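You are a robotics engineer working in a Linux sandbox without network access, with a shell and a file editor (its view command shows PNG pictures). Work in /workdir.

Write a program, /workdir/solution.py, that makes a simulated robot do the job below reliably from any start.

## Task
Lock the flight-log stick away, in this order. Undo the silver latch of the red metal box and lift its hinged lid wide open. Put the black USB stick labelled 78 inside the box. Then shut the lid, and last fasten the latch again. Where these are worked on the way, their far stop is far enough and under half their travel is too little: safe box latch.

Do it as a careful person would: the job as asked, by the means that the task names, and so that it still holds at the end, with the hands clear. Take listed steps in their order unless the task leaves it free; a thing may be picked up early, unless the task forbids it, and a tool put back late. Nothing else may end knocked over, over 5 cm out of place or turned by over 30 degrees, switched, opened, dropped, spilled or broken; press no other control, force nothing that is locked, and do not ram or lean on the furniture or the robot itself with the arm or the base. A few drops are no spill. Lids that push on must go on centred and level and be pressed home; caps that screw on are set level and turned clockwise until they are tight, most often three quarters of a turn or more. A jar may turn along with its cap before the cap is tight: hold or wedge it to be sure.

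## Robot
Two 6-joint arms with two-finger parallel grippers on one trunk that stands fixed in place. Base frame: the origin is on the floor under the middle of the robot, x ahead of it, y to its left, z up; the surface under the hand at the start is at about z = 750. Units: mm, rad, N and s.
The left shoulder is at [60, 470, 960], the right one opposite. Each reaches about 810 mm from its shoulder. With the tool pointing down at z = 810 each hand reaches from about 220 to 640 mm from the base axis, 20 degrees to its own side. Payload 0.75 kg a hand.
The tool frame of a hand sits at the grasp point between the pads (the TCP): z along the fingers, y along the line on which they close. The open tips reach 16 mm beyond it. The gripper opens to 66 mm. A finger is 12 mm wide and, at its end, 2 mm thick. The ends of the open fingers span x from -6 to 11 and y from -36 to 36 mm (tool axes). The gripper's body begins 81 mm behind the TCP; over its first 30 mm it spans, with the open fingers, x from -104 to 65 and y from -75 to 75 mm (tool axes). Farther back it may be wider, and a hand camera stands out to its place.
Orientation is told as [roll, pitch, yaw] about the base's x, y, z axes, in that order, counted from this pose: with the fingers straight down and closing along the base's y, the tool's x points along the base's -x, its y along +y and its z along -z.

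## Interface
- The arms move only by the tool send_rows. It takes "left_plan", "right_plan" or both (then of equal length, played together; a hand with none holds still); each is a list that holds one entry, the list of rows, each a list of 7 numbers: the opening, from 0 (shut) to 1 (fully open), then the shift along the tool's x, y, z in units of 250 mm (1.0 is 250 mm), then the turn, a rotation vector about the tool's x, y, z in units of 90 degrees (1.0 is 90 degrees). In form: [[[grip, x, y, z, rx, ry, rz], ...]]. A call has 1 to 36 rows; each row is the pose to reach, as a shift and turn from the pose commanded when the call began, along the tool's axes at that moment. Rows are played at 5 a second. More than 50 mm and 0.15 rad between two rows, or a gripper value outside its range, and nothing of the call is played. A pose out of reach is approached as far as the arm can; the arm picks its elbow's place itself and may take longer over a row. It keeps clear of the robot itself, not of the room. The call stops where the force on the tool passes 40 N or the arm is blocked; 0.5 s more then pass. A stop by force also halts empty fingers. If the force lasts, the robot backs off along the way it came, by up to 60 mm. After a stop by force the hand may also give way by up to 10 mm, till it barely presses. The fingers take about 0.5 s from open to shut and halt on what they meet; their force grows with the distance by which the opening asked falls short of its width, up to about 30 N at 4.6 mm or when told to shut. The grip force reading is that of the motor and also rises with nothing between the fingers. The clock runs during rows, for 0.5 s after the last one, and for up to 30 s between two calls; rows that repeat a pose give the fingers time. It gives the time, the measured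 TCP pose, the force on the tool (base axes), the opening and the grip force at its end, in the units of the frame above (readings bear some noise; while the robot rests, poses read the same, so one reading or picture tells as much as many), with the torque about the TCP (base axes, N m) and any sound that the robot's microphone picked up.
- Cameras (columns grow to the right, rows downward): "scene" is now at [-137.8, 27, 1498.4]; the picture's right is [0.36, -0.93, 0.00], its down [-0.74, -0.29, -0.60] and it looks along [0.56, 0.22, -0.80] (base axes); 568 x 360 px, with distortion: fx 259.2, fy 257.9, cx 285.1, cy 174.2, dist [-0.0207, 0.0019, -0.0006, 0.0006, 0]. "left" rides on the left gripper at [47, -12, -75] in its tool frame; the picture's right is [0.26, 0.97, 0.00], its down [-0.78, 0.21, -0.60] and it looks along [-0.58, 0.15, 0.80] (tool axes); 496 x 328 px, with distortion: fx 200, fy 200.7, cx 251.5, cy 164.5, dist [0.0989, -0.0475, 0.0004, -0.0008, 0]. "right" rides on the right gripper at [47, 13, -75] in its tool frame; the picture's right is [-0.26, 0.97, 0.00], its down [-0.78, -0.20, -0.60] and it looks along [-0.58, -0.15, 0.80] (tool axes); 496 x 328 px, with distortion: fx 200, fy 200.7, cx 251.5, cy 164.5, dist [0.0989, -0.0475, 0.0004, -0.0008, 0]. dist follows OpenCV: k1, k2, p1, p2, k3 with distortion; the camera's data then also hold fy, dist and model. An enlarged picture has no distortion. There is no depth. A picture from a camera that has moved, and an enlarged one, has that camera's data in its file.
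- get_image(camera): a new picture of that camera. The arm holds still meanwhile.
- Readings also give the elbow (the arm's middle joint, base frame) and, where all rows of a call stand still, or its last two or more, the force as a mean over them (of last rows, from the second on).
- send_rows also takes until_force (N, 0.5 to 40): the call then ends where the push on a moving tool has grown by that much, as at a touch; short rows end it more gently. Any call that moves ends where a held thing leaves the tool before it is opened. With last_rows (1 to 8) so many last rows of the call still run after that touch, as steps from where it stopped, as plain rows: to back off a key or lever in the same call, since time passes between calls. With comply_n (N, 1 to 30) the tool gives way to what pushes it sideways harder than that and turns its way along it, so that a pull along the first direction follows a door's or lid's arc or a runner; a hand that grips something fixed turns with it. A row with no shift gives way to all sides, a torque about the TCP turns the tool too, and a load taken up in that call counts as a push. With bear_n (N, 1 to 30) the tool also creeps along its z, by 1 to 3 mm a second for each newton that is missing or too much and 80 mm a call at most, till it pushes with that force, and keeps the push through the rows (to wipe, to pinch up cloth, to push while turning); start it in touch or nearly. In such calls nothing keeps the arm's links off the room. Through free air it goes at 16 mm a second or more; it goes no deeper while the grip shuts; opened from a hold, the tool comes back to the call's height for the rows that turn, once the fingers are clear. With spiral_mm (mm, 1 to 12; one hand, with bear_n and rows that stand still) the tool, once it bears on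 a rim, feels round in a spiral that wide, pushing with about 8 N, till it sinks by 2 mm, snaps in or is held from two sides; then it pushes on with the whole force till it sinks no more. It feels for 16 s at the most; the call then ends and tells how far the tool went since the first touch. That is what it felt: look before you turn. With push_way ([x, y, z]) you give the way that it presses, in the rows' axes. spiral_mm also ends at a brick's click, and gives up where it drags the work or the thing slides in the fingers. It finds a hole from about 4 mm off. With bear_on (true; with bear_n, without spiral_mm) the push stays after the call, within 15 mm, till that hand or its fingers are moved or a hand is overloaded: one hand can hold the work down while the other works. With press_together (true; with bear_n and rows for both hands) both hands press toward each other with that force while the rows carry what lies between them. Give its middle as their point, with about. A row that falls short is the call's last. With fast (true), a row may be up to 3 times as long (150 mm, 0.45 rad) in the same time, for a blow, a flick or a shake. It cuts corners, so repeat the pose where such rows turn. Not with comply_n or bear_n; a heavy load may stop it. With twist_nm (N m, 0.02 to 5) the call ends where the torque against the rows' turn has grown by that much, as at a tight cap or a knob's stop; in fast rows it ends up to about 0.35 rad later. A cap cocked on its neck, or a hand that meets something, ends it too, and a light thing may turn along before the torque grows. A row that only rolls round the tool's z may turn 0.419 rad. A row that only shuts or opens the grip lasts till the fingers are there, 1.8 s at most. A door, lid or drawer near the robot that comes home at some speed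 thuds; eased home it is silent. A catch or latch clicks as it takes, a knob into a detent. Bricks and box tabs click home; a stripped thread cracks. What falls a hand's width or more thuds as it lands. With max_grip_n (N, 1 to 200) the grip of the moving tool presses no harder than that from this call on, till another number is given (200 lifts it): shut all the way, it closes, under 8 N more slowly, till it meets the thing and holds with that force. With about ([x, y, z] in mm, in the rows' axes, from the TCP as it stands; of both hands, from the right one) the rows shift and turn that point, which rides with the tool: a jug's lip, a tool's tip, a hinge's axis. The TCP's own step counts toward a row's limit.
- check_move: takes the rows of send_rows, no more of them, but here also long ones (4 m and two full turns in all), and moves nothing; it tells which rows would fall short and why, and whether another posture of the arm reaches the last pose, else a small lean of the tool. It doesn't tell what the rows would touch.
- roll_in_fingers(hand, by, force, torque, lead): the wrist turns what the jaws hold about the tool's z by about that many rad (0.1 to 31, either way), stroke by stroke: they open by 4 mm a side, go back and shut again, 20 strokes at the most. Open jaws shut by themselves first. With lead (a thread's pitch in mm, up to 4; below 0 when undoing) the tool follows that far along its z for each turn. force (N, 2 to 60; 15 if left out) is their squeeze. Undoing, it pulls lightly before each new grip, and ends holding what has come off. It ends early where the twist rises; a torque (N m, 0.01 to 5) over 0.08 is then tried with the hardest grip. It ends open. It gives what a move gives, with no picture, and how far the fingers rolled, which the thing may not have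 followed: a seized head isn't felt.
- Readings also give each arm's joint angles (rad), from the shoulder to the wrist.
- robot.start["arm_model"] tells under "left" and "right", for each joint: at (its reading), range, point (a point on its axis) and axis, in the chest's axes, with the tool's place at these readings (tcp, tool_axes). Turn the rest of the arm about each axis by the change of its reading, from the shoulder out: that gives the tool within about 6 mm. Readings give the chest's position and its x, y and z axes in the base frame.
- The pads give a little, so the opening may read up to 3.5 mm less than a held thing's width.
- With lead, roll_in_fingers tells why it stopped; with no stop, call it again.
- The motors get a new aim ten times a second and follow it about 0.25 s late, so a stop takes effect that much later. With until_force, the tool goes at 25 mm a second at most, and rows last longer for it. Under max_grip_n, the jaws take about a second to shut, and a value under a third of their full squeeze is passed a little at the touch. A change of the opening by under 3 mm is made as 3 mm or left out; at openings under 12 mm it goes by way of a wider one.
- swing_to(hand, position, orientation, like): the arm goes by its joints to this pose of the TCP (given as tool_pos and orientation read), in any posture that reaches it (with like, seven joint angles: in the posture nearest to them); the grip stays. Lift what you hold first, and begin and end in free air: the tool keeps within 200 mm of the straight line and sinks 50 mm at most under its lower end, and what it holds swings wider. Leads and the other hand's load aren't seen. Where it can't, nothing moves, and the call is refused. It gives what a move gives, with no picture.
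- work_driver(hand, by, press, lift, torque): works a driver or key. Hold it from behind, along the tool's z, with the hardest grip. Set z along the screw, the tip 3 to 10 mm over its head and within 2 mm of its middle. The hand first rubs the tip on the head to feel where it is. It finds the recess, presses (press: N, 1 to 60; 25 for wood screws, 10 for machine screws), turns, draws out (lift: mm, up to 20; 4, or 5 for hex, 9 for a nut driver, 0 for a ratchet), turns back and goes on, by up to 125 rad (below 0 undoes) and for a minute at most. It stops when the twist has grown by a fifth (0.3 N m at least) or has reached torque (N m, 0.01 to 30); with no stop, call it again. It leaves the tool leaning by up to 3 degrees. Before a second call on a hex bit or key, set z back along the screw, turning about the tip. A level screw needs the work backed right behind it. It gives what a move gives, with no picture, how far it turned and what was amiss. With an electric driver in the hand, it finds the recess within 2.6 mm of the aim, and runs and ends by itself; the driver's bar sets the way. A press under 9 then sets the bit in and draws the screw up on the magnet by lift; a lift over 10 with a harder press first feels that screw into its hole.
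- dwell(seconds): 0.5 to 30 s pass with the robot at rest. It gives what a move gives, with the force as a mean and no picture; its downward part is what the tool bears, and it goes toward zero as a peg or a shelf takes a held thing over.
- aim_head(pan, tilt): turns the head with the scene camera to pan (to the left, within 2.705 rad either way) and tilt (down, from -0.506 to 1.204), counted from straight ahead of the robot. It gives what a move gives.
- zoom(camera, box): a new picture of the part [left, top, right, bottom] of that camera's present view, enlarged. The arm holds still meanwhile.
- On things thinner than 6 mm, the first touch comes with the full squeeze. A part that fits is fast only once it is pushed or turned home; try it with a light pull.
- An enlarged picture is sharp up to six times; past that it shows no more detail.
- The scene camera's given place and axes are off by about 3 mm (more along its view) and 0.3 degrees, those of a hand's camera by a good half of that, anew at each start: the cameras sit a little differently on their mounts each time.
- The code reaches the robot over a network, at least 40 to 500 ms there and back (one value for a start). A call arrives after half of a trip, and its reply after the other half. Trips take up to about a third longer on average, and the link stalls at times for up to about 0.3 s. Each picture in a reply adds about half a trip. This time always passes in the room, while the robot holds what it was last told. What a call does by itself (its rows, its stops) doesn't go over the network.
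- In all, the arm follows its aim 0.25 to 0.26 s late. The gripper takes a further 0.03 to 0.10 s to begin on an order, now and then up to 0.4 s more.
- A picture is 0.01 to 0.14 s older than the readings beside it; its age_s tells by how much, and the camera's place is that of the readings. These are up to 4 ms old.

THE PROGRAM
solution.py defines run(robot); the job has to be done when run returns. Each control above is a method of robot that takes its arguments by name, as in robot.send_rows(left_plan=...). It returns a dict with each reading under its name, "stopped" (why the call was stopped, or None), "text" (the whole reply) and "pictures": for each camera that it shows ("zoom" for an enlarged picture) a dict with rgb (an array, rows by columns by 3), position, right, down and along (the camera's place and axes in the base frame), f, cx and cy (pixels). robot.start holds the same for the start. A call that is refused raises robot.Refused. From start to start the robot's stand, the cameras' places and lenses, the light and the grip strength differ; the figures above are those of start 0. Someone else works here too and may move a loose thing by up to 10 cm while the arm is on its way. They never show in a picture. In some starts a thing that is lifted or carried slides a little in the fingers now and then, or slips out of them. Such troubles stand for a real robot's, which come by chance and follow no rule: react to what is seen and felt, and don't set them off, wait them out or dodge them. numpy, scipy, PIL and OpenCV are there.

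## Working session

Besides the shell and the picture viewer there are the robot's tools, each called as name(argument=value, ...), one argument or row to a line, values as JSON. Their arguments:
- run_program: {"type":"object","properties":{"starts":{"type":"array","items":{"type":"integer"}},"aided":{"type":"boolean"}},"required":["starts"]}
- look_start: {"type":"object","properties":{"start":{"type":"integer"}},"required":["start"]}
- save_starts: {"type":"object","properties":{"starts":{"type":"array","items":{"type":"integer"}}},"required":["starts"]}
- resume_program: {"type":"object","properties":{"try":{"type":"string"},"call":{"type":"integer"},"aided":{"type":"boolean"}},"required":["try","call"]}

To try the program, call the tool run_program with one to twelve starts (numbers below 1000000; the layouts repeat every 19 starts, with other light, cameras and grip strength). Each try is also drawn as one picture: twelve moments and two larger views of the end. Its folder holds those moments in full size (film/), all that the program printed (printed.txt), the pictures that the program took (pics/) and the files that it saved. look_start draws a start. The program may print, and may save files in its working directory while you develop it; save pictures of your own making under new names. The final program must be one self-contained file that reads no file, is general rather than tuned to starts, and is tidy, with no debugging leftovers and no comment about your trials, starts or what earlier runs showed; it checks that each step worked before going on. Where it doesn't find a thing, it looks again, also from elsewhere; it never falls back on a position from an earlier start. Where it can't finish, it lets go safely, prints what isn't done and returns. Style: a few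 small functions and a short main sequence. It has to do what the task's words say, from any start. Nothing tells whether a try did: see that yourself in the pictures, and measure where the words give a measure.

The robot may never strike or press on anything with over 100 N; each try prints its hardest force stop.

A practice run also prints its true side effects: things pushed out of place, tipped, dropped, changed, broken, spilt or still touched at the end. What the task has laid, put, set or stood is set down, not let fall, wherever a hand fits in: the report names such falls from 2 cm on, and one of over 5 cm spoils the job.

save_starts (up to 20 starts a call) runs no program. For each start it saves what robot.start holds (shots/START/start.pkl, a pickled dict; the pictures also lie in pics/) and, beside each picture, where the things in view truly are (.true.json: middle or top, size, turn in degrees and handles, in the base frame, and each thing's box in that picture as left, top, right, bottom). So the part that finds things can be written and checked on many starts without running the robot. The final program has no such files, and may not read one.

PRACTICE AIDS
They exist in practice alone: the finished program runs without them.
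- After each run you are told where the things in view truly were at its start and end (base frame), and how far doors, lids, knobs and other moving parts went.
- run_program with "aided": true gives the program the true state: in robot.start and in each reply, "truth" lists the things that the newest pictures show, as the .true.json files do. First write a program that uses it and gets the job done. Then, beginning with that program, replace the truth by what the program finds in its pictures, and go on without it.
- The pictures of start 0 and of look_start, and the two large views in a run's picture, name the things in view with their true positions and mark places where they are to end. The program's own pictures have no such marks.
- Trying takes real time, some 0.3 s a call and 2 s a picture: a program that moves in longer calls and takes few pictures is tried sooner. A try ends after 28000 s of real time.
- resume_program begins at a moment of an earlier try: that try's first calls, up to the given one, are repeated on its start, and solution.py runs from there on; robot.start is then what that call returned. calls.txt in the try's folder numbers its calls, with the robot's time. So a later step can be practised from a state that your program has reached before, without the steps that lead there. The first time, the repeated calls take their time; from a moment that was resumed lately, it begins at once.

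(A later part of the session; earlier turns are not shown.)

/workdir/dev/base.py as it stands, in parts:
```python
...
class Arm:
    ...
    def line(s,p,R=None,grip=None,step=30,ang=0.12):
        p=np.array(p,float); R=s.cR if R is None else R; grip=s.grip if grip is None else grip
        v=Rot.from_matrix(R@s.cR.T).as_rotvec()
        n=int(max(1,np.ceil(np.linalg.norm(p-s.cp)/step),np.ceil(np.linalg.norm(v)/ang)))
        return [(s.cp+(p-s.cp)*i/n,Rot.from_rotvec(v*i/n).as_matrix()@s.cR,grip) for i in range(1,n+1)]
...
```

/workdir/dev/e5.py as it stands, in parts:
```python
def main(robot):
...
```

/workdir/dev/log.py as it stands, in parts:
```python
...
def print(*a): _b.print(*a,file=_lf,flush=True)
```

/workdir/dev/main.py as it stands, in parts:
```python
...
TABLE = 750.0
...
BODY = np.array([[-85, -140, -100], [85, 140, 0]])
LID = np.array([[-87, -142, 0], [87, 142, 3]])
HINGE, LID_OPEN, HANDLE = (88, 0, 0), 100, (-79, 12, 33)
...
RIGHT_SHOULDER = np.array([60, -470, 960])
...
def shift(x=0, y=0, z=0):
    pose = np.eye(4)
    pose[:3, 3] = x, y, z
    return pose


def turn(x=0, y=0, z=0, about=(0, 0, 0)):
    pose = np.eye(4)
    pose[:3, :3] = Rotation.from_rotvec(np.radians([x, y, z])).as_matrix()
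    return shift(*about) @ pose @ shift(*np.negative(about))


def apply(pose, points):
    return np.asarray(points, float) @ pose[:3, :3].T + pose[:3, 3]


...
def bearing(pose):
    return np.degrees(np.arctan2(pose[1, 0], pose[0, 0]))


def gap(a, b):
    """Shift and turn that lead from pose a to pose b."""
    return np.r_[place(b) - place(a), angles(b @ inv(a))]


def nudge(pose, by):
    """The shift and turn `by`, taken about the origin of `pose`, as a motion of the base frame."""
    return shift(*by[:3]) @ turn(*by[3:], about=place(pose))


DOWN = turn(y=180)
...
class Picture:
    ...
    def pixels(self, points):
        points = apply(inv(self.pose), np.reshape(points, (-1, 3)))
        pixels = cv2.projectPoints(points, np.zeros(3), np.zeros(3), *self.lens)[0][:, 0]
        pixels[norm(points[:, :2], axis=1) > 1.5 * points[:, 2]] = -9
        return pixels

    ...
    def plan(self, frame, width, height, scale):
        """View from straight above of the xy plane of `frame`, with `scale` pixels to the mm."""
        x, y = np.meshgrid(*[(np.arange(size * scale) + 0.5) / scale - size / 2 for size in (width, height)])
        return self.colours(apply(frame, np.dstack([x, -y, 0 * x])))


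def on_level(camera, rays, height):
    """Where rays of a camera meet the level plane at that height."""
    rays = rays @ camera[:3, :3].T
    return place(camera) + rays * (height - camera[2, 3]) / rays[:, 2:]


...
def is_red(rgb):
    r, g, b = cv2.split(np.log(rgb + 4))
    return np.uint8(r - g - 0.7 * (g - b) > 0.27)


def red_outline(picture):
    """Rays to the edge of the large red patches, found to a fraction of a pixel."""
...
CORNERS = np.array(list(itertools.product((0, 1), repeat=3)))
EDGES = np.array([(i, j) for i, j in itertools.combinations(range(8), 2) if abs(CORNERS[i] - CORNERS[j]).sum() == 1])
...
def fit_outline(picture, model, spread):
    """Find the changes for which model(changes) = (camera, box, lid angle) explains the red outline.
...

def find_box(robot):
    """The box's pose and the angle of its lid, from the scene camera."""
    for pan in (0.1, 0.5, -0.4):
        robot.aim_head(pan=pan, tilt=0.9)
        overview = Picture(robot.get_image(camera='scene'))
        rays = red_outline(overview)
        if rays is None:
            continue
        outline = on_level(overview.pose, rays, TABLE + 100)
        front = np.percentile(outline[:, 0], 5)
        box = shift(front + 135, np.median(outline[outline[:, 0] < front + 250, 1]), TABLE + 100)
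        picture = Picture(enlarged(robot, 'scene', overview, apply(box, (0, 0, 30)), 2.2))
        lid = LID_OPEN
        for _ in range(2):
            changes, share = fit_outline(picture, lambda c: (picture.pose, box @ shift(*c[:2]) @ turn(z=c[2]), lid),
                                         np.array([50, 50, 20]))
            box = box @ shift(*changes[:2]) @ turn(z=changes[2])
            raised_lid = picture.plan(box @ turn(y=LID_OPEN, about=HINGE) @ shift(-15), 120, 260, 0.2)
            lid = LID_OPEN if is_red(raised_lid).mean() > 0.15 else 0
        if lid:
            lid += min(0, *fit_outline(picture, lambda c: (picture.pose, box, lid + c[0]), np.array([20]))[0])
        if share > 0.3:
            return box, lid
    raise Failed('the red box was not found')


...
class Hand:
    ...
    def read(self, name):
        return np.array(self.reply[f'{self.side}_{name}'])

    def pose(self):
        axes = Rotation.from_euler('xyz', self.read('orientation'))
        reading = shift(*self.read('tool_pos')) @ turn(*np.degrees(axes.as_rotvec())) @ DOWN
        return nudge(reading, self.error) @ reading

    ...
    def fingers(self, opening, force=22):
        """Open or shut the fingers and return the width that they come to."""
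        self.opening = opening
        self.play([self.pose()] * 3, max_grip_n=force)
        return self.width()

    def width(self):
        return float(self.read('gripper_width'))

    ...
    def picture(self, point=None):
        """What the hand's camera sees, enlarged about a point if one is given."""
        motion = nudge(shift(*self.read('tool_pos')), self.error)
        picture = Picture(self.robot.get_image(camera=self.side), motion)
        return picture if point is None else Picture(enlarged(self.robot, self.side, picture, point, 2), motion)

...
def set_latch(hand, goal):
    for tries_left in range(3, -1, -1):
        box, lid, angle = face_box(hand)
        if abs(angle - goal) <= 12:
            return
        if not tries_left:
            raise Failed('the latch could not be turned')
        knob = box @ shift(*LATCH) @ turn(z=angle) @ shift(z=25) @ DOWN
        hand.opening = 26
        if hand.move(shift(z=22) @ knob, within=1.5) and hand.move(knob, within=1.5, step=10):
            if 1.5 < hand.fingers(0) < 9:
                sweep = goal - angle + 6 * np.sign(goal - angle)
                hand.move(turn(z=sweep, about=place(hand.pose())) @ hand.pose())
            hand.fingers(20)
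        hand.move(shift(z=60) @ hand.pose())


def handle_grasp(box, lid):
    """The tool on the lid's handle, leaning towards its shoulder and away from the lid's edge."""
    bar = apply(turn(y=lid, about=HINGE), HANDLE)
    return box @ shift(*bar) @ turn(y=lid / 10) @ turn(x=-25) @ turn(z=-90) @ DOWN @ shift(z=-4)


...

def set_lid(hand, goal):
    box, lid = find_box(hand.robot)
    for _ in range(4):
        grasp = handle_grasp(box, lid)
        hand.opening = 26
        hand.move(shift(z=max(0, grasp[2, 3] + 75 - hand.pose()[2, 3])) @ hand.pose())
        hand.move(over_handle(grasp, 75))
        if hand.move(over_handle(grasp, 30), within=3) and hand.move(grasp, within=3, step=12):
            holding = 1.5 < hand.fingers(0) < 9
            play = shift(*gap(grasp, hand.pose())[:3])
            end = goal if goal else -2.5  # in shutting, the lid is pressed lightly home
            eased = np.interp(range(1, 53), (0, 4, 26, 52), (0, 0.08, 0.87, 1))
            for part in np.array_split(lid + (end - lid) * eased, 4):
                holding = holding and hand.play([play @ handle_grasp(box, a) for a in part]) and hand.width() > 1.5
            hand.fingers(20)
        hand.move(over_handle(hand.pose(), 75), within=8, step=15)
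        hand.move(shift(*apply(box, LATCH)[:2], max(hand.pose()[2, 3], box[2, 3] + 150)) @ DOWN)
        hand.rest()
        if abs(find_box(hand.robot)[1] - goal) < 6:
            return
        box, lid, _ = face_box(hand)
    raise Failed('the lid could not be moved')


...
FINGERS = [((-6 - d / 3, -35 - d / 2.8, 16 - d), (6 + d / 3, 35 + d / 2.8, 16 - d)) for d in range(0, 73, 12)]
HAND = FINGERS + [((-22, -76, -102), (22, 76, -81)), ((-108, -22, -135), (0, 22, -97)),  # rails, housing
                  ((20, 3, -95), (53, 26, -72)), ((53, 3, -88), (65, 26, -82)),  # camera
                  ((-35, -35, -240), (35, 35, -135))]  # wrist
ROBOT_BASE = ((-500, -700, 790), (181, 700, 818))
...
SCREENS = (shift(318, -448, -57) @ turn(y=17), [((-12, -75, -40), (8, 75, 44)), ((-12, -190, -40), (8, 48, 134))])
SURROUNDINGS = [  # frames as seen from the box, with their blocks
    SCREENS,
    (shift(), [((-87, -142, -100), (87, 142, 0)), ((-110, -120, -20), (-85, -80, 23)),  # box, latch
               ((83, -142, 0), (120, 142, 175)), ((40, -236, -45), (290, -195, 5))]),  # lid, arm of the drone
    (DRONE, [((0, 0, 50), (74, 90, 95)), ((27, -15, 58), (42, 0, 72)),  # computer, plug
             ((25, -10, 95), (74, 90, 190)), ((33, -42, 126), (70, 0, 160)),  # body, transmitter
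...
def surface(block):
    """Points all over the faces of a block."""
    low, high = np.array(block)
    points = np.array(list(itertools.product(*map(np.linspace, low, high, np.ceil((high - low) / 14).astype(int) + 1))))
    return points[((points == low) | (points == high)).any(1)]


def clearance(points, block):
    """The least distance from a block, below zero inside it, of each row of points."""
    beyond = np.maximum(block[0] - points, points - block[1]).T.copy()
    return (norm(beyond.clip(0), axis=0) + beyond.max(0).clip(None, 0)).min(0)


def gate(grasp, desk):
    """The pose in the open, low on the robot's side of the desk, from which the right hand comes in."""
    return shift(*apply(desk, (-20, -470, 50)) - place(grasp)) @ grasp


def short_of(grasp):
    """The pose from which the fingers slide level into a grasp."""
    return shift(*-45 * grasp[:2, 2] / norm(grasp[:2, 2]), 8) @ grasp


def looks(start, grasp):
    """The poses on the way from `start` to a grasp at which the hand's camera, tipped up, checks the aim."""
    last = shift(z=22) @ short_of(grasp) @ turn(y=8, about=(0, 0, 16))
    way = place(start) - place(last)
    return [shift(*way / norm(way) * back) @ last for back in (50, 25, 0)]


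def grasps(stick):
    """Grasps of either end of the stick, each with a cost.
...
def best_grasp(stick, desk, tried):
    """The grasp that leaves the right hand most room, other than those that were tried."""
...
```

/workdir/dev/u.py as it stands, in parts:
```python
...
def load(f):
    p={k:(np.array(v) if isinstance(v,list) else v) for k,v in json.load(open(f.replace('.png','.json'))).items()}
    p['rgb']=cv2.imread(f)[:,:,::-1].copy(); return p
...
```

```bash
cd /workdir; grep "TRUE safe box lid" runs/034_start27/log.txt | head -8 | tr '\n' ' '; grep -A1 "^117     fit" runs/034_start27/log.txt | tail -3
cat > dev/t13.py <<'E'
import sys,pickle,numpy as np
sys.path.insert(0,'/workdir/dev')
from main import *
out=[]
for a in sys.argv[1:]:
    d,i,true=a.split(':'); i=int(i); true=float(true)
    L=pickle.load(open('runs/'+d+'/log.pkl','rb'))
    while L[i][0]!='aim_head': i-=1
    overview=Picture(L[i+1][2]); picture=Picture(L[i+2][2])
    outline = on_level(overview.pose, red_outline(overview), TABLE + 100)
    front = np.percentile(outline[:, 0], 5)
    box = shift(front + 135, np.median(outline[outline[:, 0] < front + 250, 1]), TABLE + 100)
    for _ in range(2):
        c, sh = fit_outline(picture, lambda c: (picture.pose, box @ shift(*c[:2]) @ turn(z=c[2]), true), np.array([50, 50, 20]))
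        box = box @ shift(*c[:2]) @ turn(z=c[2])
    k=3
    im=cv2.resize(picture.rgb[...,::-1].copy(),None,fx=k,fy=k,interpolation=cv2.INTER_CUBIC)
    for T,B in((box,BODY),(box@turn(y=true,about=HINGE),LID)):
        P=(picture.pixels(apply(T,B[CORNERS,[0,1,2]]))+.5)*k
        for e in EDGES: cv2.line(im,tuple(np.int32(P[e[0]])),tuple(np.int32(P[e[1]])),(0,255,0),1)
    r=red_outline(picture); P=(picture.pixels(apply(picture.pose,r*500))+.5)*k
    for p in P: cv2.circle(im,tuple(np.int32(p)),1,(255,255,0),-1)
    x0,y0=np.int32(P.min(0)-30).clip(0); x1,y1=np.int32(P.max(0)+30)
    out.append(im[y0:y1,x0:x1])
h=max(o.shape[0] for o in out)
cv2.imwrite('/tmp/m.png',np.hstack([np.pad(o,((0,h-o.shape[0]),(0,0),(0,0))) for o in out]))
E
python3 dev/t13.py 034_start27:117:93 032_start6:52:100
```

```text
  1       TRUE safe box lid 0  44       TRUE safe box lid 41  45       TRUE safe box lid 87  46       TRUE safe box lid 90  47       TRUE safe box lid 93 108       TRUE safe box lid 94 147       TRUE safe box lid 95 167       TRUE safe box lid 96 117     fit [ 0.  0. -0.] 0.47
117     fit [19.2] 0.45
117     find_box [336.9 176.3 850.   -1.3] lid 100.0 (0.1s)
```

View /tmp/m.png

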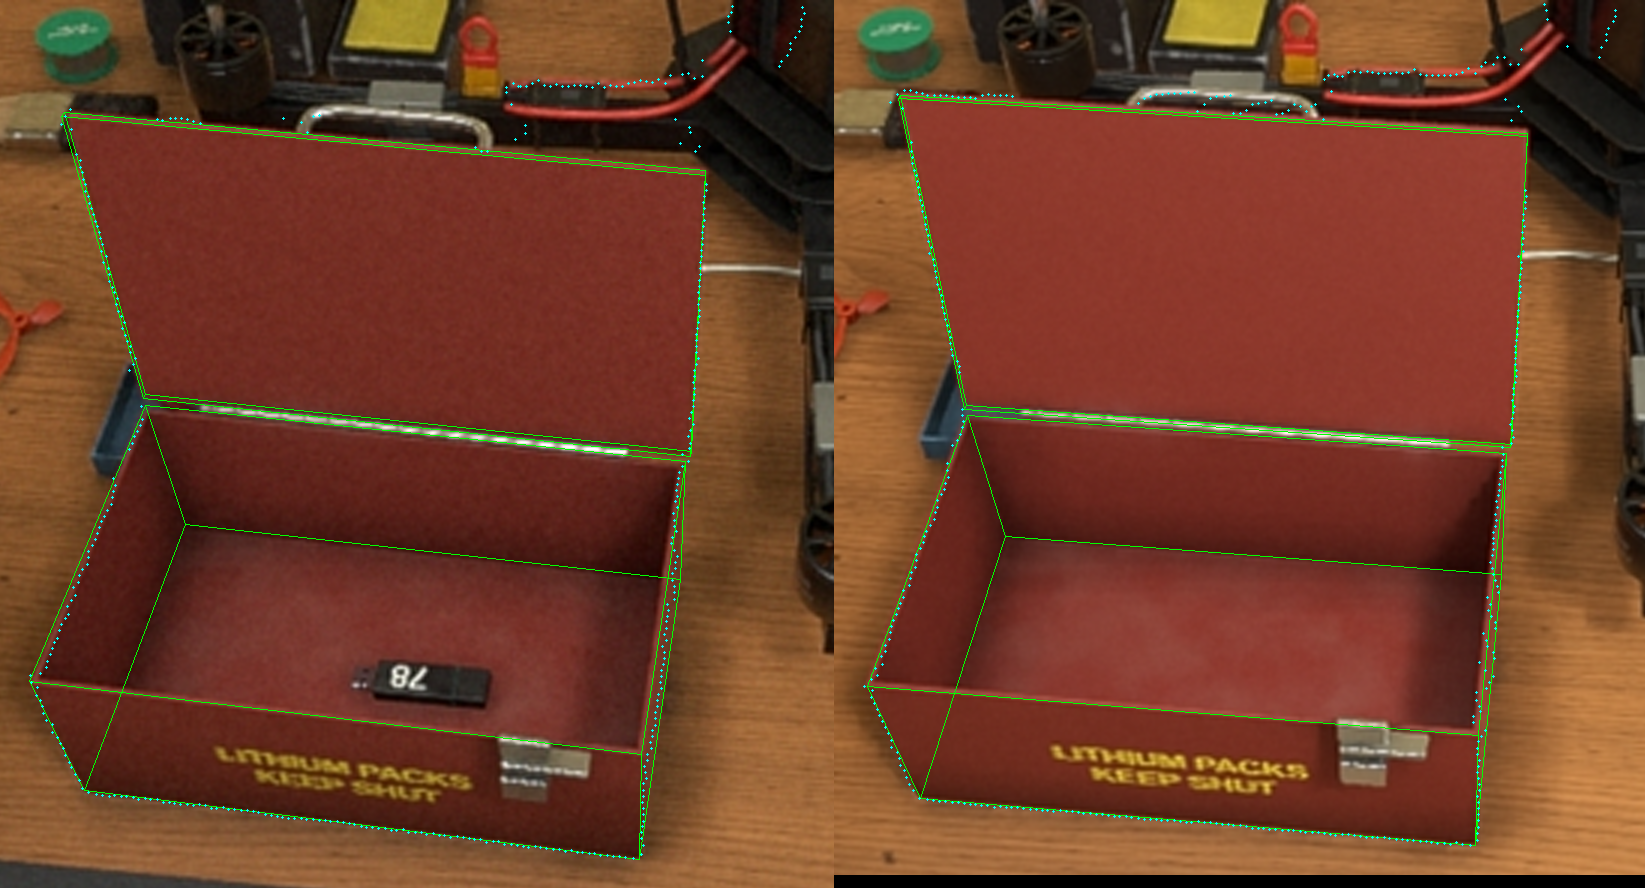

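```bash
cd /workdir; python3 - <<'E'
s=open('dev/main.py').read()
def rep(a,b,n=1):
    global s
    assert s.count(a)==n,(a,s.count(a))
    s=s.replace(a,b)
rep('''def find_box(robot):
''','''def lid_angle(picture, box):
    """The turn at which the lid's front edge lies on the upper end of the red; 0 if the lid is not raised."""
    turns, edge = np.arange(70, LID_OPEN + 1), [(LID[0, 0] + 1, y, 0) for y in range(-130, 131, 5)]
    colours = picture.colours(np.array([apply(box @ turn(y=a, about=HINGE), edge) for a in turns]))
    red = is_red(colours) * (colours[..., 0] > 0.6 * np.percentile(colours[0, :, 0], 80))
    share = red.mean(1)
    return turns[np.minimum.accumulate(share) >= share[0] / 2][-1] if share[0] > 0.25 else 0


def find_box(robot):
''')
rep('''            raised_lid = picture.plan(box @ turn(y=LID_OPEN, about=HINGE) @ shift(-15), 120, 260, 0.2)
            lid = LID_OPEN if is_red(raised_lid).mean() > 0.15 else 0
        if lid:
            lid += min(0, *fit_outline(picture, lambda c: (picture.pose, box, lid + c[0]), np.array([20]))[0])
''','''            lid = lid_angle(picture, box)
''')
open('dev/main.py','w').write(s)
E
cat > dev/t14.py <<'E'
import sys,glob,pickle,numpy as np
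sys.path.insert(0,'/workdir/dev')
import main
from main import *
from multiprocessing import Pool
class R:
    def __init__(s,L,i): s.L=L; s.i=i
    def aim_head(s,**k): pass
    def get_image(s,**k): return s.L[s.i+1][2]
    def zoom(s,**k): return s.L[s.i+2][2]
def one(d):
    try: L=pickle.load(open(d+'/log.pkl','rb'))
    except Exception: return []
    true=None; out=[]
    for i,(n,kw,r) in enumerate(L):
        for t in r.get('truth',[]):
            if t['name']=='safe box lid' and 'now' in t: true=t['now']
        if n=='aim_head' and i+2<len(L) and L[i+2][0]=='zoom' and true is not None:
            try: box,lid=find_box(R(L,i))
            except Failed: lid=-99
            out.append((d[5:],i,round(true),int(lid)))
    return out
if __name__=='__main__':
    res=sum(Pool(4).map(one,sys.argv[1:]),[])
    import collections
    print(sorted(collections.Counter((t,l) for _,_,t,l in res).items()))
    print([r for r in res if abs(r[2]-r[3])>2][:30])
E
OMP_NUM_THREADS=1 python3 dev/t14.py runs/032_* runs/033_* runs/034_* runs/020_* runs/011_* runs/010_*
```

```text
[((0, 0), 308), ((88, 90), 7), ((93, 94), 2), ((94, 95), 4), ((95, 96), 2), ((95, 97), 2), ((96, 99), 2), ((100, 100), 246)]
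[('034_start26', 51, 96, 99), ('034_start26', 56, 96, 99)]
```

```bash
cd /workdir; sed -i 's/\[(LID\[0, 0\] + 1, y, 0) for y in range(-130, 131, 5)\]/[(LID[0, 0] - 1, y, 0) for y in range(-130, 131, 5)]/' dev/main.py; ls runs/034_start32/pics | tail -22 | tr '\n' ' '; cat dev/t5.py; python3 - <<'E'
import pickle,cv2,numpy as np
L=pickle.load(open('/workdir/runs/034_start32/log.pkl','rb'))
ims=[]
for i in (56,62,69):
    n,kw,r=L[i]; im=list(r['pictures'].values())[0]['rgb'][...,::-1]; print(n,im.shape)
    ims.append(cv2.resize(im,(900,int(900*im.shape[0]/im.shape[1])),interpolation=cv2.INTER_CUBIC))
h=max(i.shape[0] for i in ims); ims=[np.pad(i,((0,h-i.shape[0]),(0,0),(0,0))) for i in ims]
cv2.imwrite('/tmp/m.png',np.vstack([np.hstack(ims[:2]),np.hstack([ims[2],0*ims[2]])]))
E
```

```text
062_zoom.json 062_zoom.png 066_right.json 066_right.png 067_zoom.json 067_zoom.png 069_right.json 069_right.png 071_zoom.json 071_zoom.png 073_right.json 073_right.png 074_zoom.json 074_zoom.png 081_scene.json 081_scene.png 082_zoom.json 082_zoom.png 084_scene.json 084_scene.png 085_zoom.json 085_zoom.png import sys; sys.argv=['',0]; sys.path.insert(0,'/workdir/dev')
from t4 import *
from multiprocessing import Pool
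ON=dict(zip([b[0] for f,bl in SURROUNDINGS for b in bl]+[ROBOT_BASE[0]],['recv','phone','box','latch','lid','darm','comp','plug','body','trans','sock','motor','shaft','strut','stalk','ball','base']))
def room1(p,desk): return min(clearance(apply(inv(desk@fr)@p,HP),b) for fr,bl in SURROUNDINGS for b in bl)
def f(a):
    dx,dy,yaw=a; desk=D['L1']; st=shift(*(place(desk)[:2]+(224,-331)+(dx,dy)),761)@turn(z=yaw)
    try: p=best_grasp(st,desk,[])
    except Failed: return '        ---          '
    r=room(p,desk,True); n=max(k for k in range(0,60,3) if k==0 or room1(shift(*-k*p[:2,2]/norm(p[:2,2]))@p,desk)<0); return '%3d/%2d %3d %-5s p%2d'%(bearing(p@DOWN)+180,round(np.degrees(np.arccos(-p[2,2]))),r[0],ON[r[2]],n)
if __name__=='__main__':
  with Pool(2) as P:
    for yaw in (90,):
      print('yaw',yaw,'dx -30 0 20 40 60 80')
      for dy in (85,60,40,20,0,-30,-60):
        print('%3d'%dy,' | '.join(P.map(f,[(dx,dy,yaw) for dx in (-30,0,20,40,60,80)])))
get_image (328, 496, 3)
get_image (328, 496, 3)
zoom (357, 568, 3)
```

View /tmp/m.png

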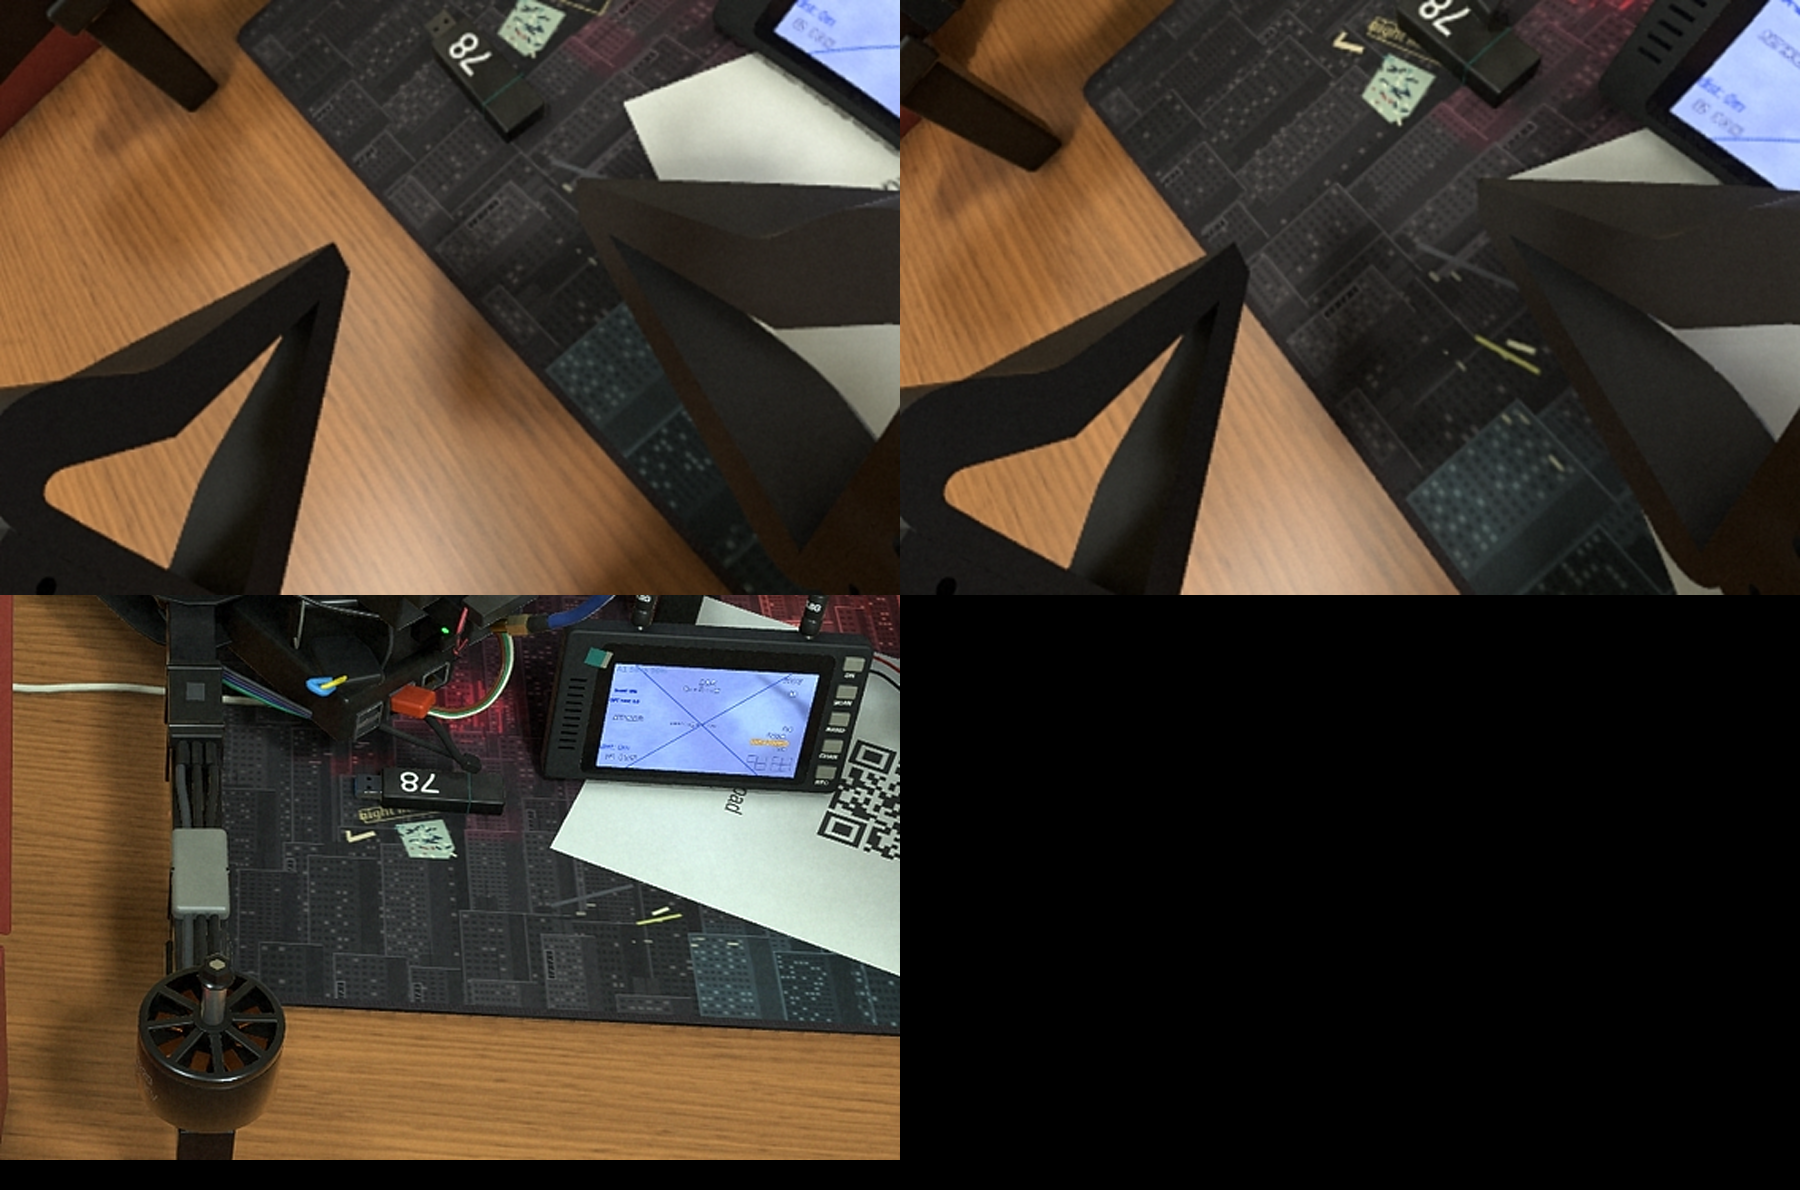

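```bash
cd /workdir; cat dev/t4.py | head -30; cat > dev/t15.py <<'E'
import sys; sys.path.insert(0,'/workdir/dev')
from main import *
np.set_printoptions(suppress=True,precision=0,linewidth=200)
names=['recv','phone','box','latch','lid','darm','comp','plug','body','trans','sock','motor','shaft','strut','stalk','ball','base']
desk=shift(*map(float,sys.argv[1].split(',')),850); x,y,a=map(float,sys.argv[2].split(',')); stick=shift(x,y,761)@turn(z=a)
obstacles = [(desk @ frame, block) for frame, blocks in SURROUNDINGS for block in blocks] + [(shift(), ROBOT_BASE)]
hand = np.vstack([surface(block) for block in HAND]); rows=[]
for grasp,cost in grasps(stick):
    wrist, yaw = apply(grasp, (0, 0, -200)) - RIGHT_SHOULDER, bearing(grasp @ DOWN)
    if not np.degrees(np.arctan2(wrist[1], wrist[0])) - 170 < yaw < 100: continue
    stops = [grasp, short_of(grasp), looks(gate(grasp, desk), grasp)[-1], gate(grasp, desk)]
    way_back = [a + (b - a) * k for a, b in zip(stops, stops[1:]) for k in np.arange(0, 1, 12 / norm(b - a))[:12]]
    points = np.array([apply(pose, hand) for pose in way_back])
    rooms = np.array([clearance(apply(inv(frame), points), block) for frame, block in obstacles])
    rows.append((min(rooms[:2].min(),rooms[:,4:].min()+4),'head %3.0f lean %2.0f cost %4.1f'%(yaw+180,np.degrees(np.arccos(-grasp[2,2])),cost),apply(inv(stick)@grasp,(0,0,16))[:2],
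      ' '.join('%s %.0f/%.0f'%(n,r[:4].min(),r[4:].min()) for n,r in zip(names,rooms) if r.min()<3)))
for r in sorted(rows,key=lambda r:-r[0])[:int(sys.argv[3])]: print('%.0f'%r[0],*r[1:])
E
grep find_box runs/034_start32/log.txt | head -1; python3 dev/t15.py 321.5,220.5 607.6,-110.1,90.3 24
```

```text
import sys,time; sys.path.insert(0,'/workdir/dev')
from main import *
D={'L0':shift(370,170,850),'L1':shift(320,220,850),'L2':shift(320,170,850)}
HP=np.vstack([surface(b) for b in HAND])
def room(g,desk,detail=False):
    stops = [gate(g, desk), looks(gate(g,desk),g)[-1], short_of(g), g]
    way = [a + (b - a) * k for a, b in zip(stops, stops[1:]) for k in np.arange(1, 0, -8 / norm(b - a))]
    R=[(round(clearance(apply(inv(desk @ frame)@p, HP), b)),k-len(way),b[0]) for k,p in enumerate(way) for frame, blocks in SURROUNDINGS+[(inv(desk),[ROBOT_BASE])] for b in blocks]
    return min(R) if detail else min(R)[0]
def show(st,desk):
    p=best_grasp(st,desk,[]); q=apply(inv(st)@p,(0,0,16)); return '%4d/%2d (%3d,%3d):%s'%(bearing(p@DOWN)+180,round(np.degrees(np.arccos(-p[2,2]))),q[0],q[1],room(p,desk,True))
if __name__=='__main__':
    desk=D['L2']; t=time.time()
    for d,a in (((0,0),86),((39,63),87),((50,50),87),((59,23),101),((-52,70),78)): print(d,[show(shift(*(place(k)[:2]+(224,-331)+d),761)@turn(z=a),k) for k in D.values()])
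    print((time.time()-t)/15)
    for x in (200,240,300)[:int(sys.argv[1])]:
        for y in (0,-100,-250): print(x,y,' | '.join(show(shift(x,y,759)@turn(z=a),desk) for a in (0,45,90,135)))
  4     find_box [321.6 219.6 850.   -0.2] lid 0.0 (0.1s)
-1 head  42 lean 42 cost 16.4 [-5.  4.] recv -1/21 sock -4/25 strut 1/32
-2 head  42 lean 42 cost 10.4 [-1. -0.] recv -2/17 sock -5/19 strut -3/26
-2 head  48 lean 42 cost 15.5 [-7.  7.] recv -2/18 sock -3/28 strut 2/35
-2 head  42 lean 38 cost 15.2 [-5.  4.] recv -2/21 sock -5/17 strut -1/32 stalk 2/17
-2 head  48 lean 38 cost 14.3 [-7.  7.] recv -2/18 sock -4/20 strut 1/35
-2 head  48 lean 42 cost  9.5 [-2.  3.] recv -2/15 sock -3/22 strut -2/29
-2 head  42 lean 38 cost  9.2 [-1. -0.] recv -2/17 trans 3/44 sock -6/11 strut -3/26
-3 head  48 lean 26 cost 11.9 [-2.  3.] recv -3/14 phone -1/18 trans -4/22 sock -4/-3 strut -2/28 stalk -6/0
-3 head  54 lean 42 cost 14.6 [-9.  9.] recv -3/15 sock -2/30
-3 head  42 lean 26 cost 18.8 [-5.  4.] recv -3/20 trans -4/26 sock -5/-5 strut -4/31 stalk -5/-3
-4 head  54 lean 38 cost  7.4 [-4.  6.] recv -4/12 sock -4/16 strut -2/31
-4 head  54 lean 38 cost 13.4 [-9.  9.] recv -4/15 sock -3/22 strut 2/37
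-4 head  48 lean 38 cost  8.3 [-2.  3.] recv -4/14 sock -4/14 strut -4/29
-4 head  54 lean 26 cost 17.0 [-9.  9.] recv -4/14 phone -2/16 trans -2/29 sock -3/-0 strut -2/36 stalk -5/3
-4 head  60 lean 42 cost 13.7 [-11.  11.] recv -4/12 phone 2/13 sock 1/33
-4 head  60 lean 38 cost 12.5 [-11.  11.] recv -4/12 phone 2/13 sock -2/25
-4 head  60 lean 26 cost 16.1 [-11.  11.] recv -4/11 phone -2/13 trans -2/30 sock -5/3 strut -1/39 stalk -5/6
-4 head  42 lean 26 cost 12.8 [-1. -0.] recv -4/16 phone 3/21 trans -4/20 sock -6/-5 strut -1/25 stalk -5/-3
-4 head  48 lean 26 cost 17.9 [-7.  7.] recv -4/17 phone 3/20 trans -2/28 sock -4/-3 strut -4/34 stalk -4/-0
-4 head  54 lean 42 cost  8.6 [-4.  6.] recv -4/12 sock -3/24 strut -1/32
-5 head  54 lean 26 cost 11.0 [-4.  6.] recv -5/11 phone -1/15 trans -4/23 sock -4/-1 strut -3/30 stalk -5/2
-5 head  66 lean 42 cost 12.8 [-13.  13.] recv -5/9 phone -2/10 sock 2/37
-5 head  60 lean 38 cost  6.5 [-6.  8.] recv -5/9 phone -1/12 sock -3/19 strut -1/34
-6 head  60 lean 42 cost  7.7 [-6.  8.] recv -6/9 phone 1/12 sock -1/27 strut 1/34
```

```bash
cd /workdir; nproc; cat > dev/t16.py <<'E'
import sys; sys.path.insert(0,'/workdir/dev')
from main import *
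from multiprocessing import Pool
names=['recv','phone','box','latch','lid','darm','comp','plug','body','trans','sock','motor','shaft','strut','stalk','ball','base']
desk=shift(320,220,850)
obstacles = [(desk @ frame, block) for frame, blocks in SURROUNDINGS for block in blocks] + [(shift(), ROBOT_BASE)]
fing=np.vstack([surface(b) for b in FINGERS]); rest=np.vstack([surface(b) for b in HAND[len(FINGERS):]])
def f(a):
    r,d=a; stick=shift(544+r*np.cos(np.radians(d)),-111+r*np.sin(np.radians(d)),761)@turn(z=88); rows=[]
    for grasp,cost in grasps(stick):
        wrist, yaw = apply(grasp, (0, 0, -200)) - RIGHT_SHOULDER, bearing(grasp @ DOWN)
        if not np.degrees(np.arctan2(wrist[1], wrist[0])) - 170 < yaw < -90: continue
        back=-grasp[:2,2]/norm(grasp[:2,2]); ks=np.arange(0,80,4)
        P=[shift(*back*k,k/6)@grasp for k in ks]
        R=[np.array([clearance(apply(inv(fr), np.array([apply(p,h) for p in P])), b) for fr,b in obstacles]) for h in (fing,rest)]
        pen=lambda x: max(ks[x<0]+4,default=0)
        both=np.minimum(*R)
        drone=max(pen(x) for x in both[2:]); who=names[2+int(np.argmax([pen(x) for x in both[2:]]))]
        rows.append((drone+2*pen(R[0][:2].min(0))+10*pen(R[1][:2].min(0))+cost*.3,'%2.0f/%2.0f d%2d %-5s f%2d r%2d'%(yaw+180,np.degrees(np.arccos(-grasp[2,2])),drone,who if drone else '',pen(R[0][:2].min(0)),pen(R[1][:2].min(0)))))
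    try: best_grasp(stick,desk,[]); ok='+'
    except Failed: ok='-'
    return ok+min(rows)[1]
if __name__=='__main__':
  with Pool(4) as P:
    print('r 60 75 90 100')
    for d in (-10,0,10,20,30,40,50,60,75,90):
        print('%3d'%d,' | '.join(P.map(f,[(r,d) for r in (60,75,90,100)])),flush=True)
E
OMP_NUM_THREADS=1 python3 dev/t16.py
```

```text
2
r 60 75 90 100
-10 -64/38 d 0       f16 r 0 | -46/42 d 0       f32 r 0 | -40/42 d12 strut f48 r 0 | -40/42 d20 strut f60 r12
  0 +46/42 d16 sock  f 0 r 0 | -46/38 d12 strut f36 r 0 | -40/42 d24 strut f52 r 4 | -40/42 d28 strut f64 r16
 10 +58/42 d20 sock  f 0 r 0 | -46/38 d44 sock  f20 r 0 | -46/42 d28 strut f52 r 8 | -46/42 d32 strut f68 r24
 20 +70/42 d20 sock  f 0 r 0 | +52/42 d40 sock  f 0 r 0 | -46/42 d56 sock  f24 r 0 | -46/42 d64 sock  f48 r12
 30 +70/42 d32 sock  f 0 r 0 | +58/42 d44 sock  f 0 r 0 | +52/42 d60 sock  f 0 r 0 | -46/38 d80 sock  f 0 r 0
 40 +46/42 d16 strut f 0 r 0 | +46/38 d28 strut f 0 r 0 | +46/38 d52 strut f 0 r 0 | +52/42 d76 sock  f 0 r 0
 50 +46/38 d12 strut f 0 r 0 | +46/42 d24 strut f 0 r 0 | +52/38 d40 trans f 0 r 0 | +52/38 d48 trans f 0 r 0
 60 +58/38 d 0       f 0 r 0 | +52/38 d 4 strut f 0 r 0 | +52/38 d16 strut f 0 r 0 | +52/38 d24 strut f 0 r 0
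 75 +58/38 d 0       f 0 r 0 | +52/38 d 0       f 0 r 0 | +64/42 d 0       f 0 r 0 | +64/42 d 0       f 0 r 0
 90 +70/38 d 0       f 0 r 0 | +64/38 d 0       f 0 r 0 | +64/38 d 0       f 0 r 0 | +70/42 d 0       f 0 r 0
```

```bash
cd /workdir; cat > dev/t17.py <<'E'
import sys,pickle,numpy as np
sys.path.insert(0,'/workdir/dev')
from main import *
L=pickle.load(open('runs/034_start32/log.pkl','rb')); desk=shift(321.6,219.6,850)
out=[]
for i in (69,62):
    p=Picture(L[i][2]) 
    if i==62:
        r=L[61][2]; p=Picture(L[i][2],nudge(shift(*r['right_tool_pos']),np.array([3.7,-5.2,-5,.3,-.3,-.3])))
    k=3; im=cv2.resize(np.uint8(255*(p.rgb[...,::-1]/255)**.6),None,fx=k,fy=k,interpolation=cv2.INTER_CUBIC)
    for fr,bl in SURROUNDINGS[:1]+SURROUNDINGS[3:4]:
      for B in bl[:1]:
        P=(p.pixels(apply(desk@fr,np.array(B)[CORNERS,[0,1,2]]))+.5)*k
        for e in EDGES:
            if P[e].min()>-20: cv2.line(im,tuple(np.int32(P[e[0]])),tuple(np.int32(P[e[1]])),(0,255,0),1)
    out.append(im[:500,550:1450])
cv2.imwrite('/tmp/m.png',np.hstack(out))
E
python3 dev/t17.py
```

```text
(no output)
```

View /tmp/m.png

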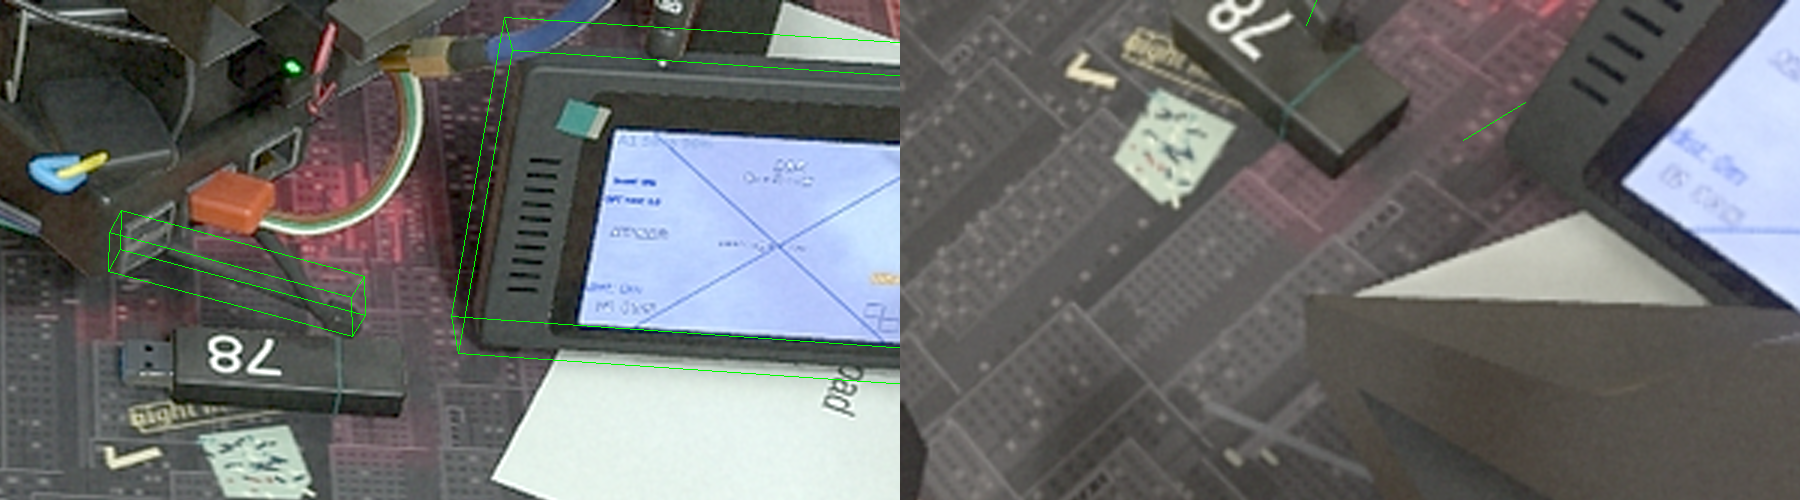

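```bash
cd /workdir; python3 - <<'E'
s=open('dev/main.py').read()
def rep(a,b,n=1):
    global s
    assert s.count(a)==n,(a,s.count(a))
    s=s.replace(a,b)
rep('''def gate(grasp, desk):
''','''def room_at(poses, points, obstacles):
    """The least distance of the hand's points from the obstacles at each of the poses."""
    points = np.array([apply(pose, points) for pose in poses])
    return np.min([clearance(apply(inv(frame), points), block) for frame, block in obstacles], axis=0)


def gate(grasp, desk):
''')
rep('''        points = np.array([apply(pose, hand) for pose in way_back])
        rooms = np.array([clearance(apply(inv(frame), points), block) for frame, block in obstacles])
        room = rooms.min(0)
        if rooms[:len(SCREENS[1])].min() < 0 or room[4:].min() < -4:
            return -np.inf  # the screens tip over at a touch; other things may be met only in the last, slow slide
''','''        room = room_at(way_back, hand, obstacles)
        if room[4:].min() < -4:
            return -np.inf  # things may be met only in the last, slow slide
        if room_at(way_back, hand[hand[:, 2] < -22], obstacles[:len(SCREENS[1])]).min() < 0:
            return -np.inf  # the screens tip over unless they are met low down, by the fingertips
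''')
rep('''def set_lid(hand, goal):
''','''def swing_lid(hand, box, lid, goal):
    """Lead the handle round the hinge, slowly at the end, and lightly up to the stop.

    A lid that stands steep is pushed with loose fingers, as a tight grip would drag the box along.
    """
    play = shift(*gap(handle_grasp(box, lid), hand.pose())[:3])
    eased = np.interp(range(1, 53), (0, 4, 26, 52), (0, 0.08, 0.87, 1))
    for part in np.array_split(lid + (goal + 2.5 * np.sign(goal - lid) - lid) * eased, 6):
        if goal and part[0] > 55:
            hand.opening = 13
        if not hand.play([play @ handle_grasp(box, angle) for angle in part]) or hand.width() < 1.5:
            return


def set_lid(hand, goal):
''')
rep('''            holding = 1.5 < hand.fingers(0) < 9
            play = shift(*gap(grasp, hand.pose())[:3])
            end = goal if goal else -2.5  # in shutting, the lid is pressed lightly home
            eased = np.interp(range(1, 53), (0, 4, 26, 52), (0, 0.08, 0.87, 1))
            for part in np.array_split(lid + (end - lid) * eased, 4):
                holding = holding and hand.play([play @ handle_grasp(box, a) for a in part]) and hand.width() > 1.5
            hand.fingers(20)
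''','''            if 1.5 < hand.fingers(0) < 9:
                swing_lid(hand, box, lid, goal)
            hand.fingers(24)
''')
open('dev/main.py','w').write(s)
E
cat dev/s4.py; OMP_NUM_THREADS=1 python3 dev/t5.py; grep -n "" runs/034_start32/calls.txt | sed -n 78,86p | cut -c1-100; cat dev/main.py dev/dbg.py dev/s4.py > solution.py
```

```text
def _main(robot):
    if 'arm_model' not in robot.start: robot.start['arm_model']=_pk.load(open('/workdir/shots/0/start.pkl','rb'))['arm_model']
    left,right=Hand(robot,'left'),Hand(robot,'right')
    desk=shift(*place(find_box(robot)[0])); stick,tried=None,[]
    try:
      for _ in range(5):
        stick,face=find_stick(left,right,desk,stick)
        if fetch(right,stick,face,desk,tried):
            hand_over(right,left,stick,face); return
    except Failed as e: print(e)
yaw 90 dx -30 0 20 40 60 80
 85  72/42  15 sock  p 0 |  65/42  11 darm  p 0 |  60/42   8 strut p 0 |  60/42  -3 strut p27 |  48/42  -5 darm  p33 |  48/42 -13 comp  p57
 60  78/42  15 sock  p 0 |  60/42  16 sock  p 0 |  48/42   8 strut p 0 |  48/42  -2 strut p 9 |  48/42  -4 strut p42 |         ---          
 40  90/42  16 sock  p 0 |  60/38  16 strut p 0 |  60/42   7 strut p 0 |  54/38  -3 strut p24 |  60/42  -6 sock  p36 |         ---          
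 20  90/38  18 sock  p 0 |  54/38  17 sock  p 0 |  48/42   8 strut p 0 |  72/42  -3 sock  p12 |  60/42  -4 strut p27 |         ---          
  0  90/38  30 stalk p 0 |  60/42  16 sock  p 0 |  72/42   6 sock  p 0 |  78/42   4 sock  p 0 |  54/42  -3 sock  p 6 |         ---          
-30  90/38  40 stalk p 0 |  83/38  21 phone p 0 |  72/38  16 recv  p 0 |  72/38   9 recv  p 0 |  42/42  -6 recv  p12 |         ---          
-60  90/38  41 phone p 0 |  83/38  21 phone p 0 |  72/38  16 phone p 0 |  72/38   9 phone p 0 |  42/42  -6 phone p12 |         ---          
```

```bash
cd /workdir; sed 's/desk=shift(\*place(find_box(robot)\[0\]))/desk=shift(321.6,219.6,850)/' dev/s4.py > dev/s5.py; cat dev/main.py dev/dbg.py dev/s5.py > solution.py; sed -n 76,82p runs/034_start32/calls.txt | cut -c1-110
```

```text
(no output)
```

```bash
cd /workdir; tail -8 runs/034_start32/calls.txt | cut -c1-110
```

```text
65 97.8 s send_rows
66 99.0 s send_rows
67 104.4 s send_rows
68 104.6 s get_image
69 105.0 s zoom
70 107.1 s aim_head
71 107.3 s get_image
72 107.7 s zoom
```

resume_program(
  try="034_start32",
  call=67,
  aided=true,
)

```text
start 32: the program ran to its end; ended at 164 s after 36 calls; force stops 0; side effects: usb stick is still touched; picture: runs/035_start32/film.png
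truly, at the start (base frame, mm): safe box latch middle [227.0, 130.0, 861.0], turned to 0.0 degrees (shut 0.0, open 90.0); safe box lid middle [318.0, 220.0, 853.0], turned to -0.0 degrees (shut 0.0, open 100.0); usb stick middle [544.0, -105.0, 758.0], turned -4.0 degrees; aisle side propeller middle [551.0, -490.0, 870.0], turned -90.0 degrees; aisle side small motor middle [557.0, -506.0, 857.0], turned to 0.0 degrees (shut 0.0, open 360.0); battery safe box middle [309.0, 220.0, 802.0], turned -90.0 degrees; propeller nut middle [359.0, -3.0, 907.0], turned -90.0 degrees
truly, at the end (base frame, mm): safe box latch middle [228.0, 128.0, 861.0], turned to 90.0 degrees (shut 0.0, open 90.0); safe box lid middle [433.0, 221.0, 938.0], turned to 100.0 degrees (shut 0.0, open 100.0); usb stick middle [276.0, -166.0, 815.0], turned 37.0 degrees; aisle side heavy motor middle [359.0, -3.0, 860.0], turned to 0.0 degrees (shut 0.0, open 360.0); aisle side propeller middle [551.0, -490.0, 870.0], turned -90.0 degrees; phone middle [630.0, -376.0, 828.0], turned -93.0 degrees; receiver power button middle [640.0, -290.0, 825.0], slid to -0.0 (shut 0.0, open 1.0); receiver search button middle [636.0, -290.0, 811.0], slid to -0.0 (shut 0.0, open 1.0); receiver band button middle [631.0, -290.0, 798.0], slid to -0.0 (shut 0.0, open 1.0); receiver channel button middle [627.0, -290.0, 784.0], slid to -0.0 (shut 0.0, open 1.0); receiver record button middle [623.0, -290.0, 771.0], slid to -0.0 (shut 0.0, open 1.0); marker sheet middle [617.0, -337.0, 753.0], its own corners [[577.0, -160.0, 753.0], [463.0, -434.0, 753.0], [657.0, -515.0, 753.0], [771.0, -240.0, 753.0]], 100% lying open; inner whip aerial middle [662.0, -269.0, 875.0], turned to -0.0 degrees (shut 0.0, open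 75.0); video receiver middle [638.0, -228.0, 793.0], turned -89.0 degrees; outer whip aerial middle [661.0, -192.0, 877.0], turned to -0.0 degrees (shut 0.0, open 75.0); phone stand middle [665.0, -378.0, 784.0], turned to 44.0 degrees (shut 0.0, open 44.0)
truly, parts that move: safe box latch turns from 0 (shut) to 90 (open) degrees: 0 at the start, 0 to 90 on the way, 90 at the end; safe box lid turns from 0 (shut) to 100 (open) degrees: -0 at the start, -0 to 100 on the way, 100 at the end; aisle side small motor turns from 0 (shut) to 360 (open) degrees: 0 at the start, 0 to 0 on the way, 0 at the end; aisle side heavy motor turns from 0 (shut) to 360 (open) degrees: -0 at the start, -0 to -0 on the way, 0 at the end; outer heavy motor turns from 0 (shut) to 360 (open) degrees: -0 at the start, -0 to -0 on the way, -0 at the end; inner whip aerial turns from 0 (shut) to 75 (open) degrees: -0 at the start, -0 to -0 on the way, -0 at the end; outer whip aerial turns from 0 (shut) to 75 (open) degrees: -0 at the start, -0 to -0 on the way, -0 at the end; inner heavy motor turns from 0 (shut) to 360 (open) degrees: -0 at the start, -0 to -0 on the way, 0 at the end
```

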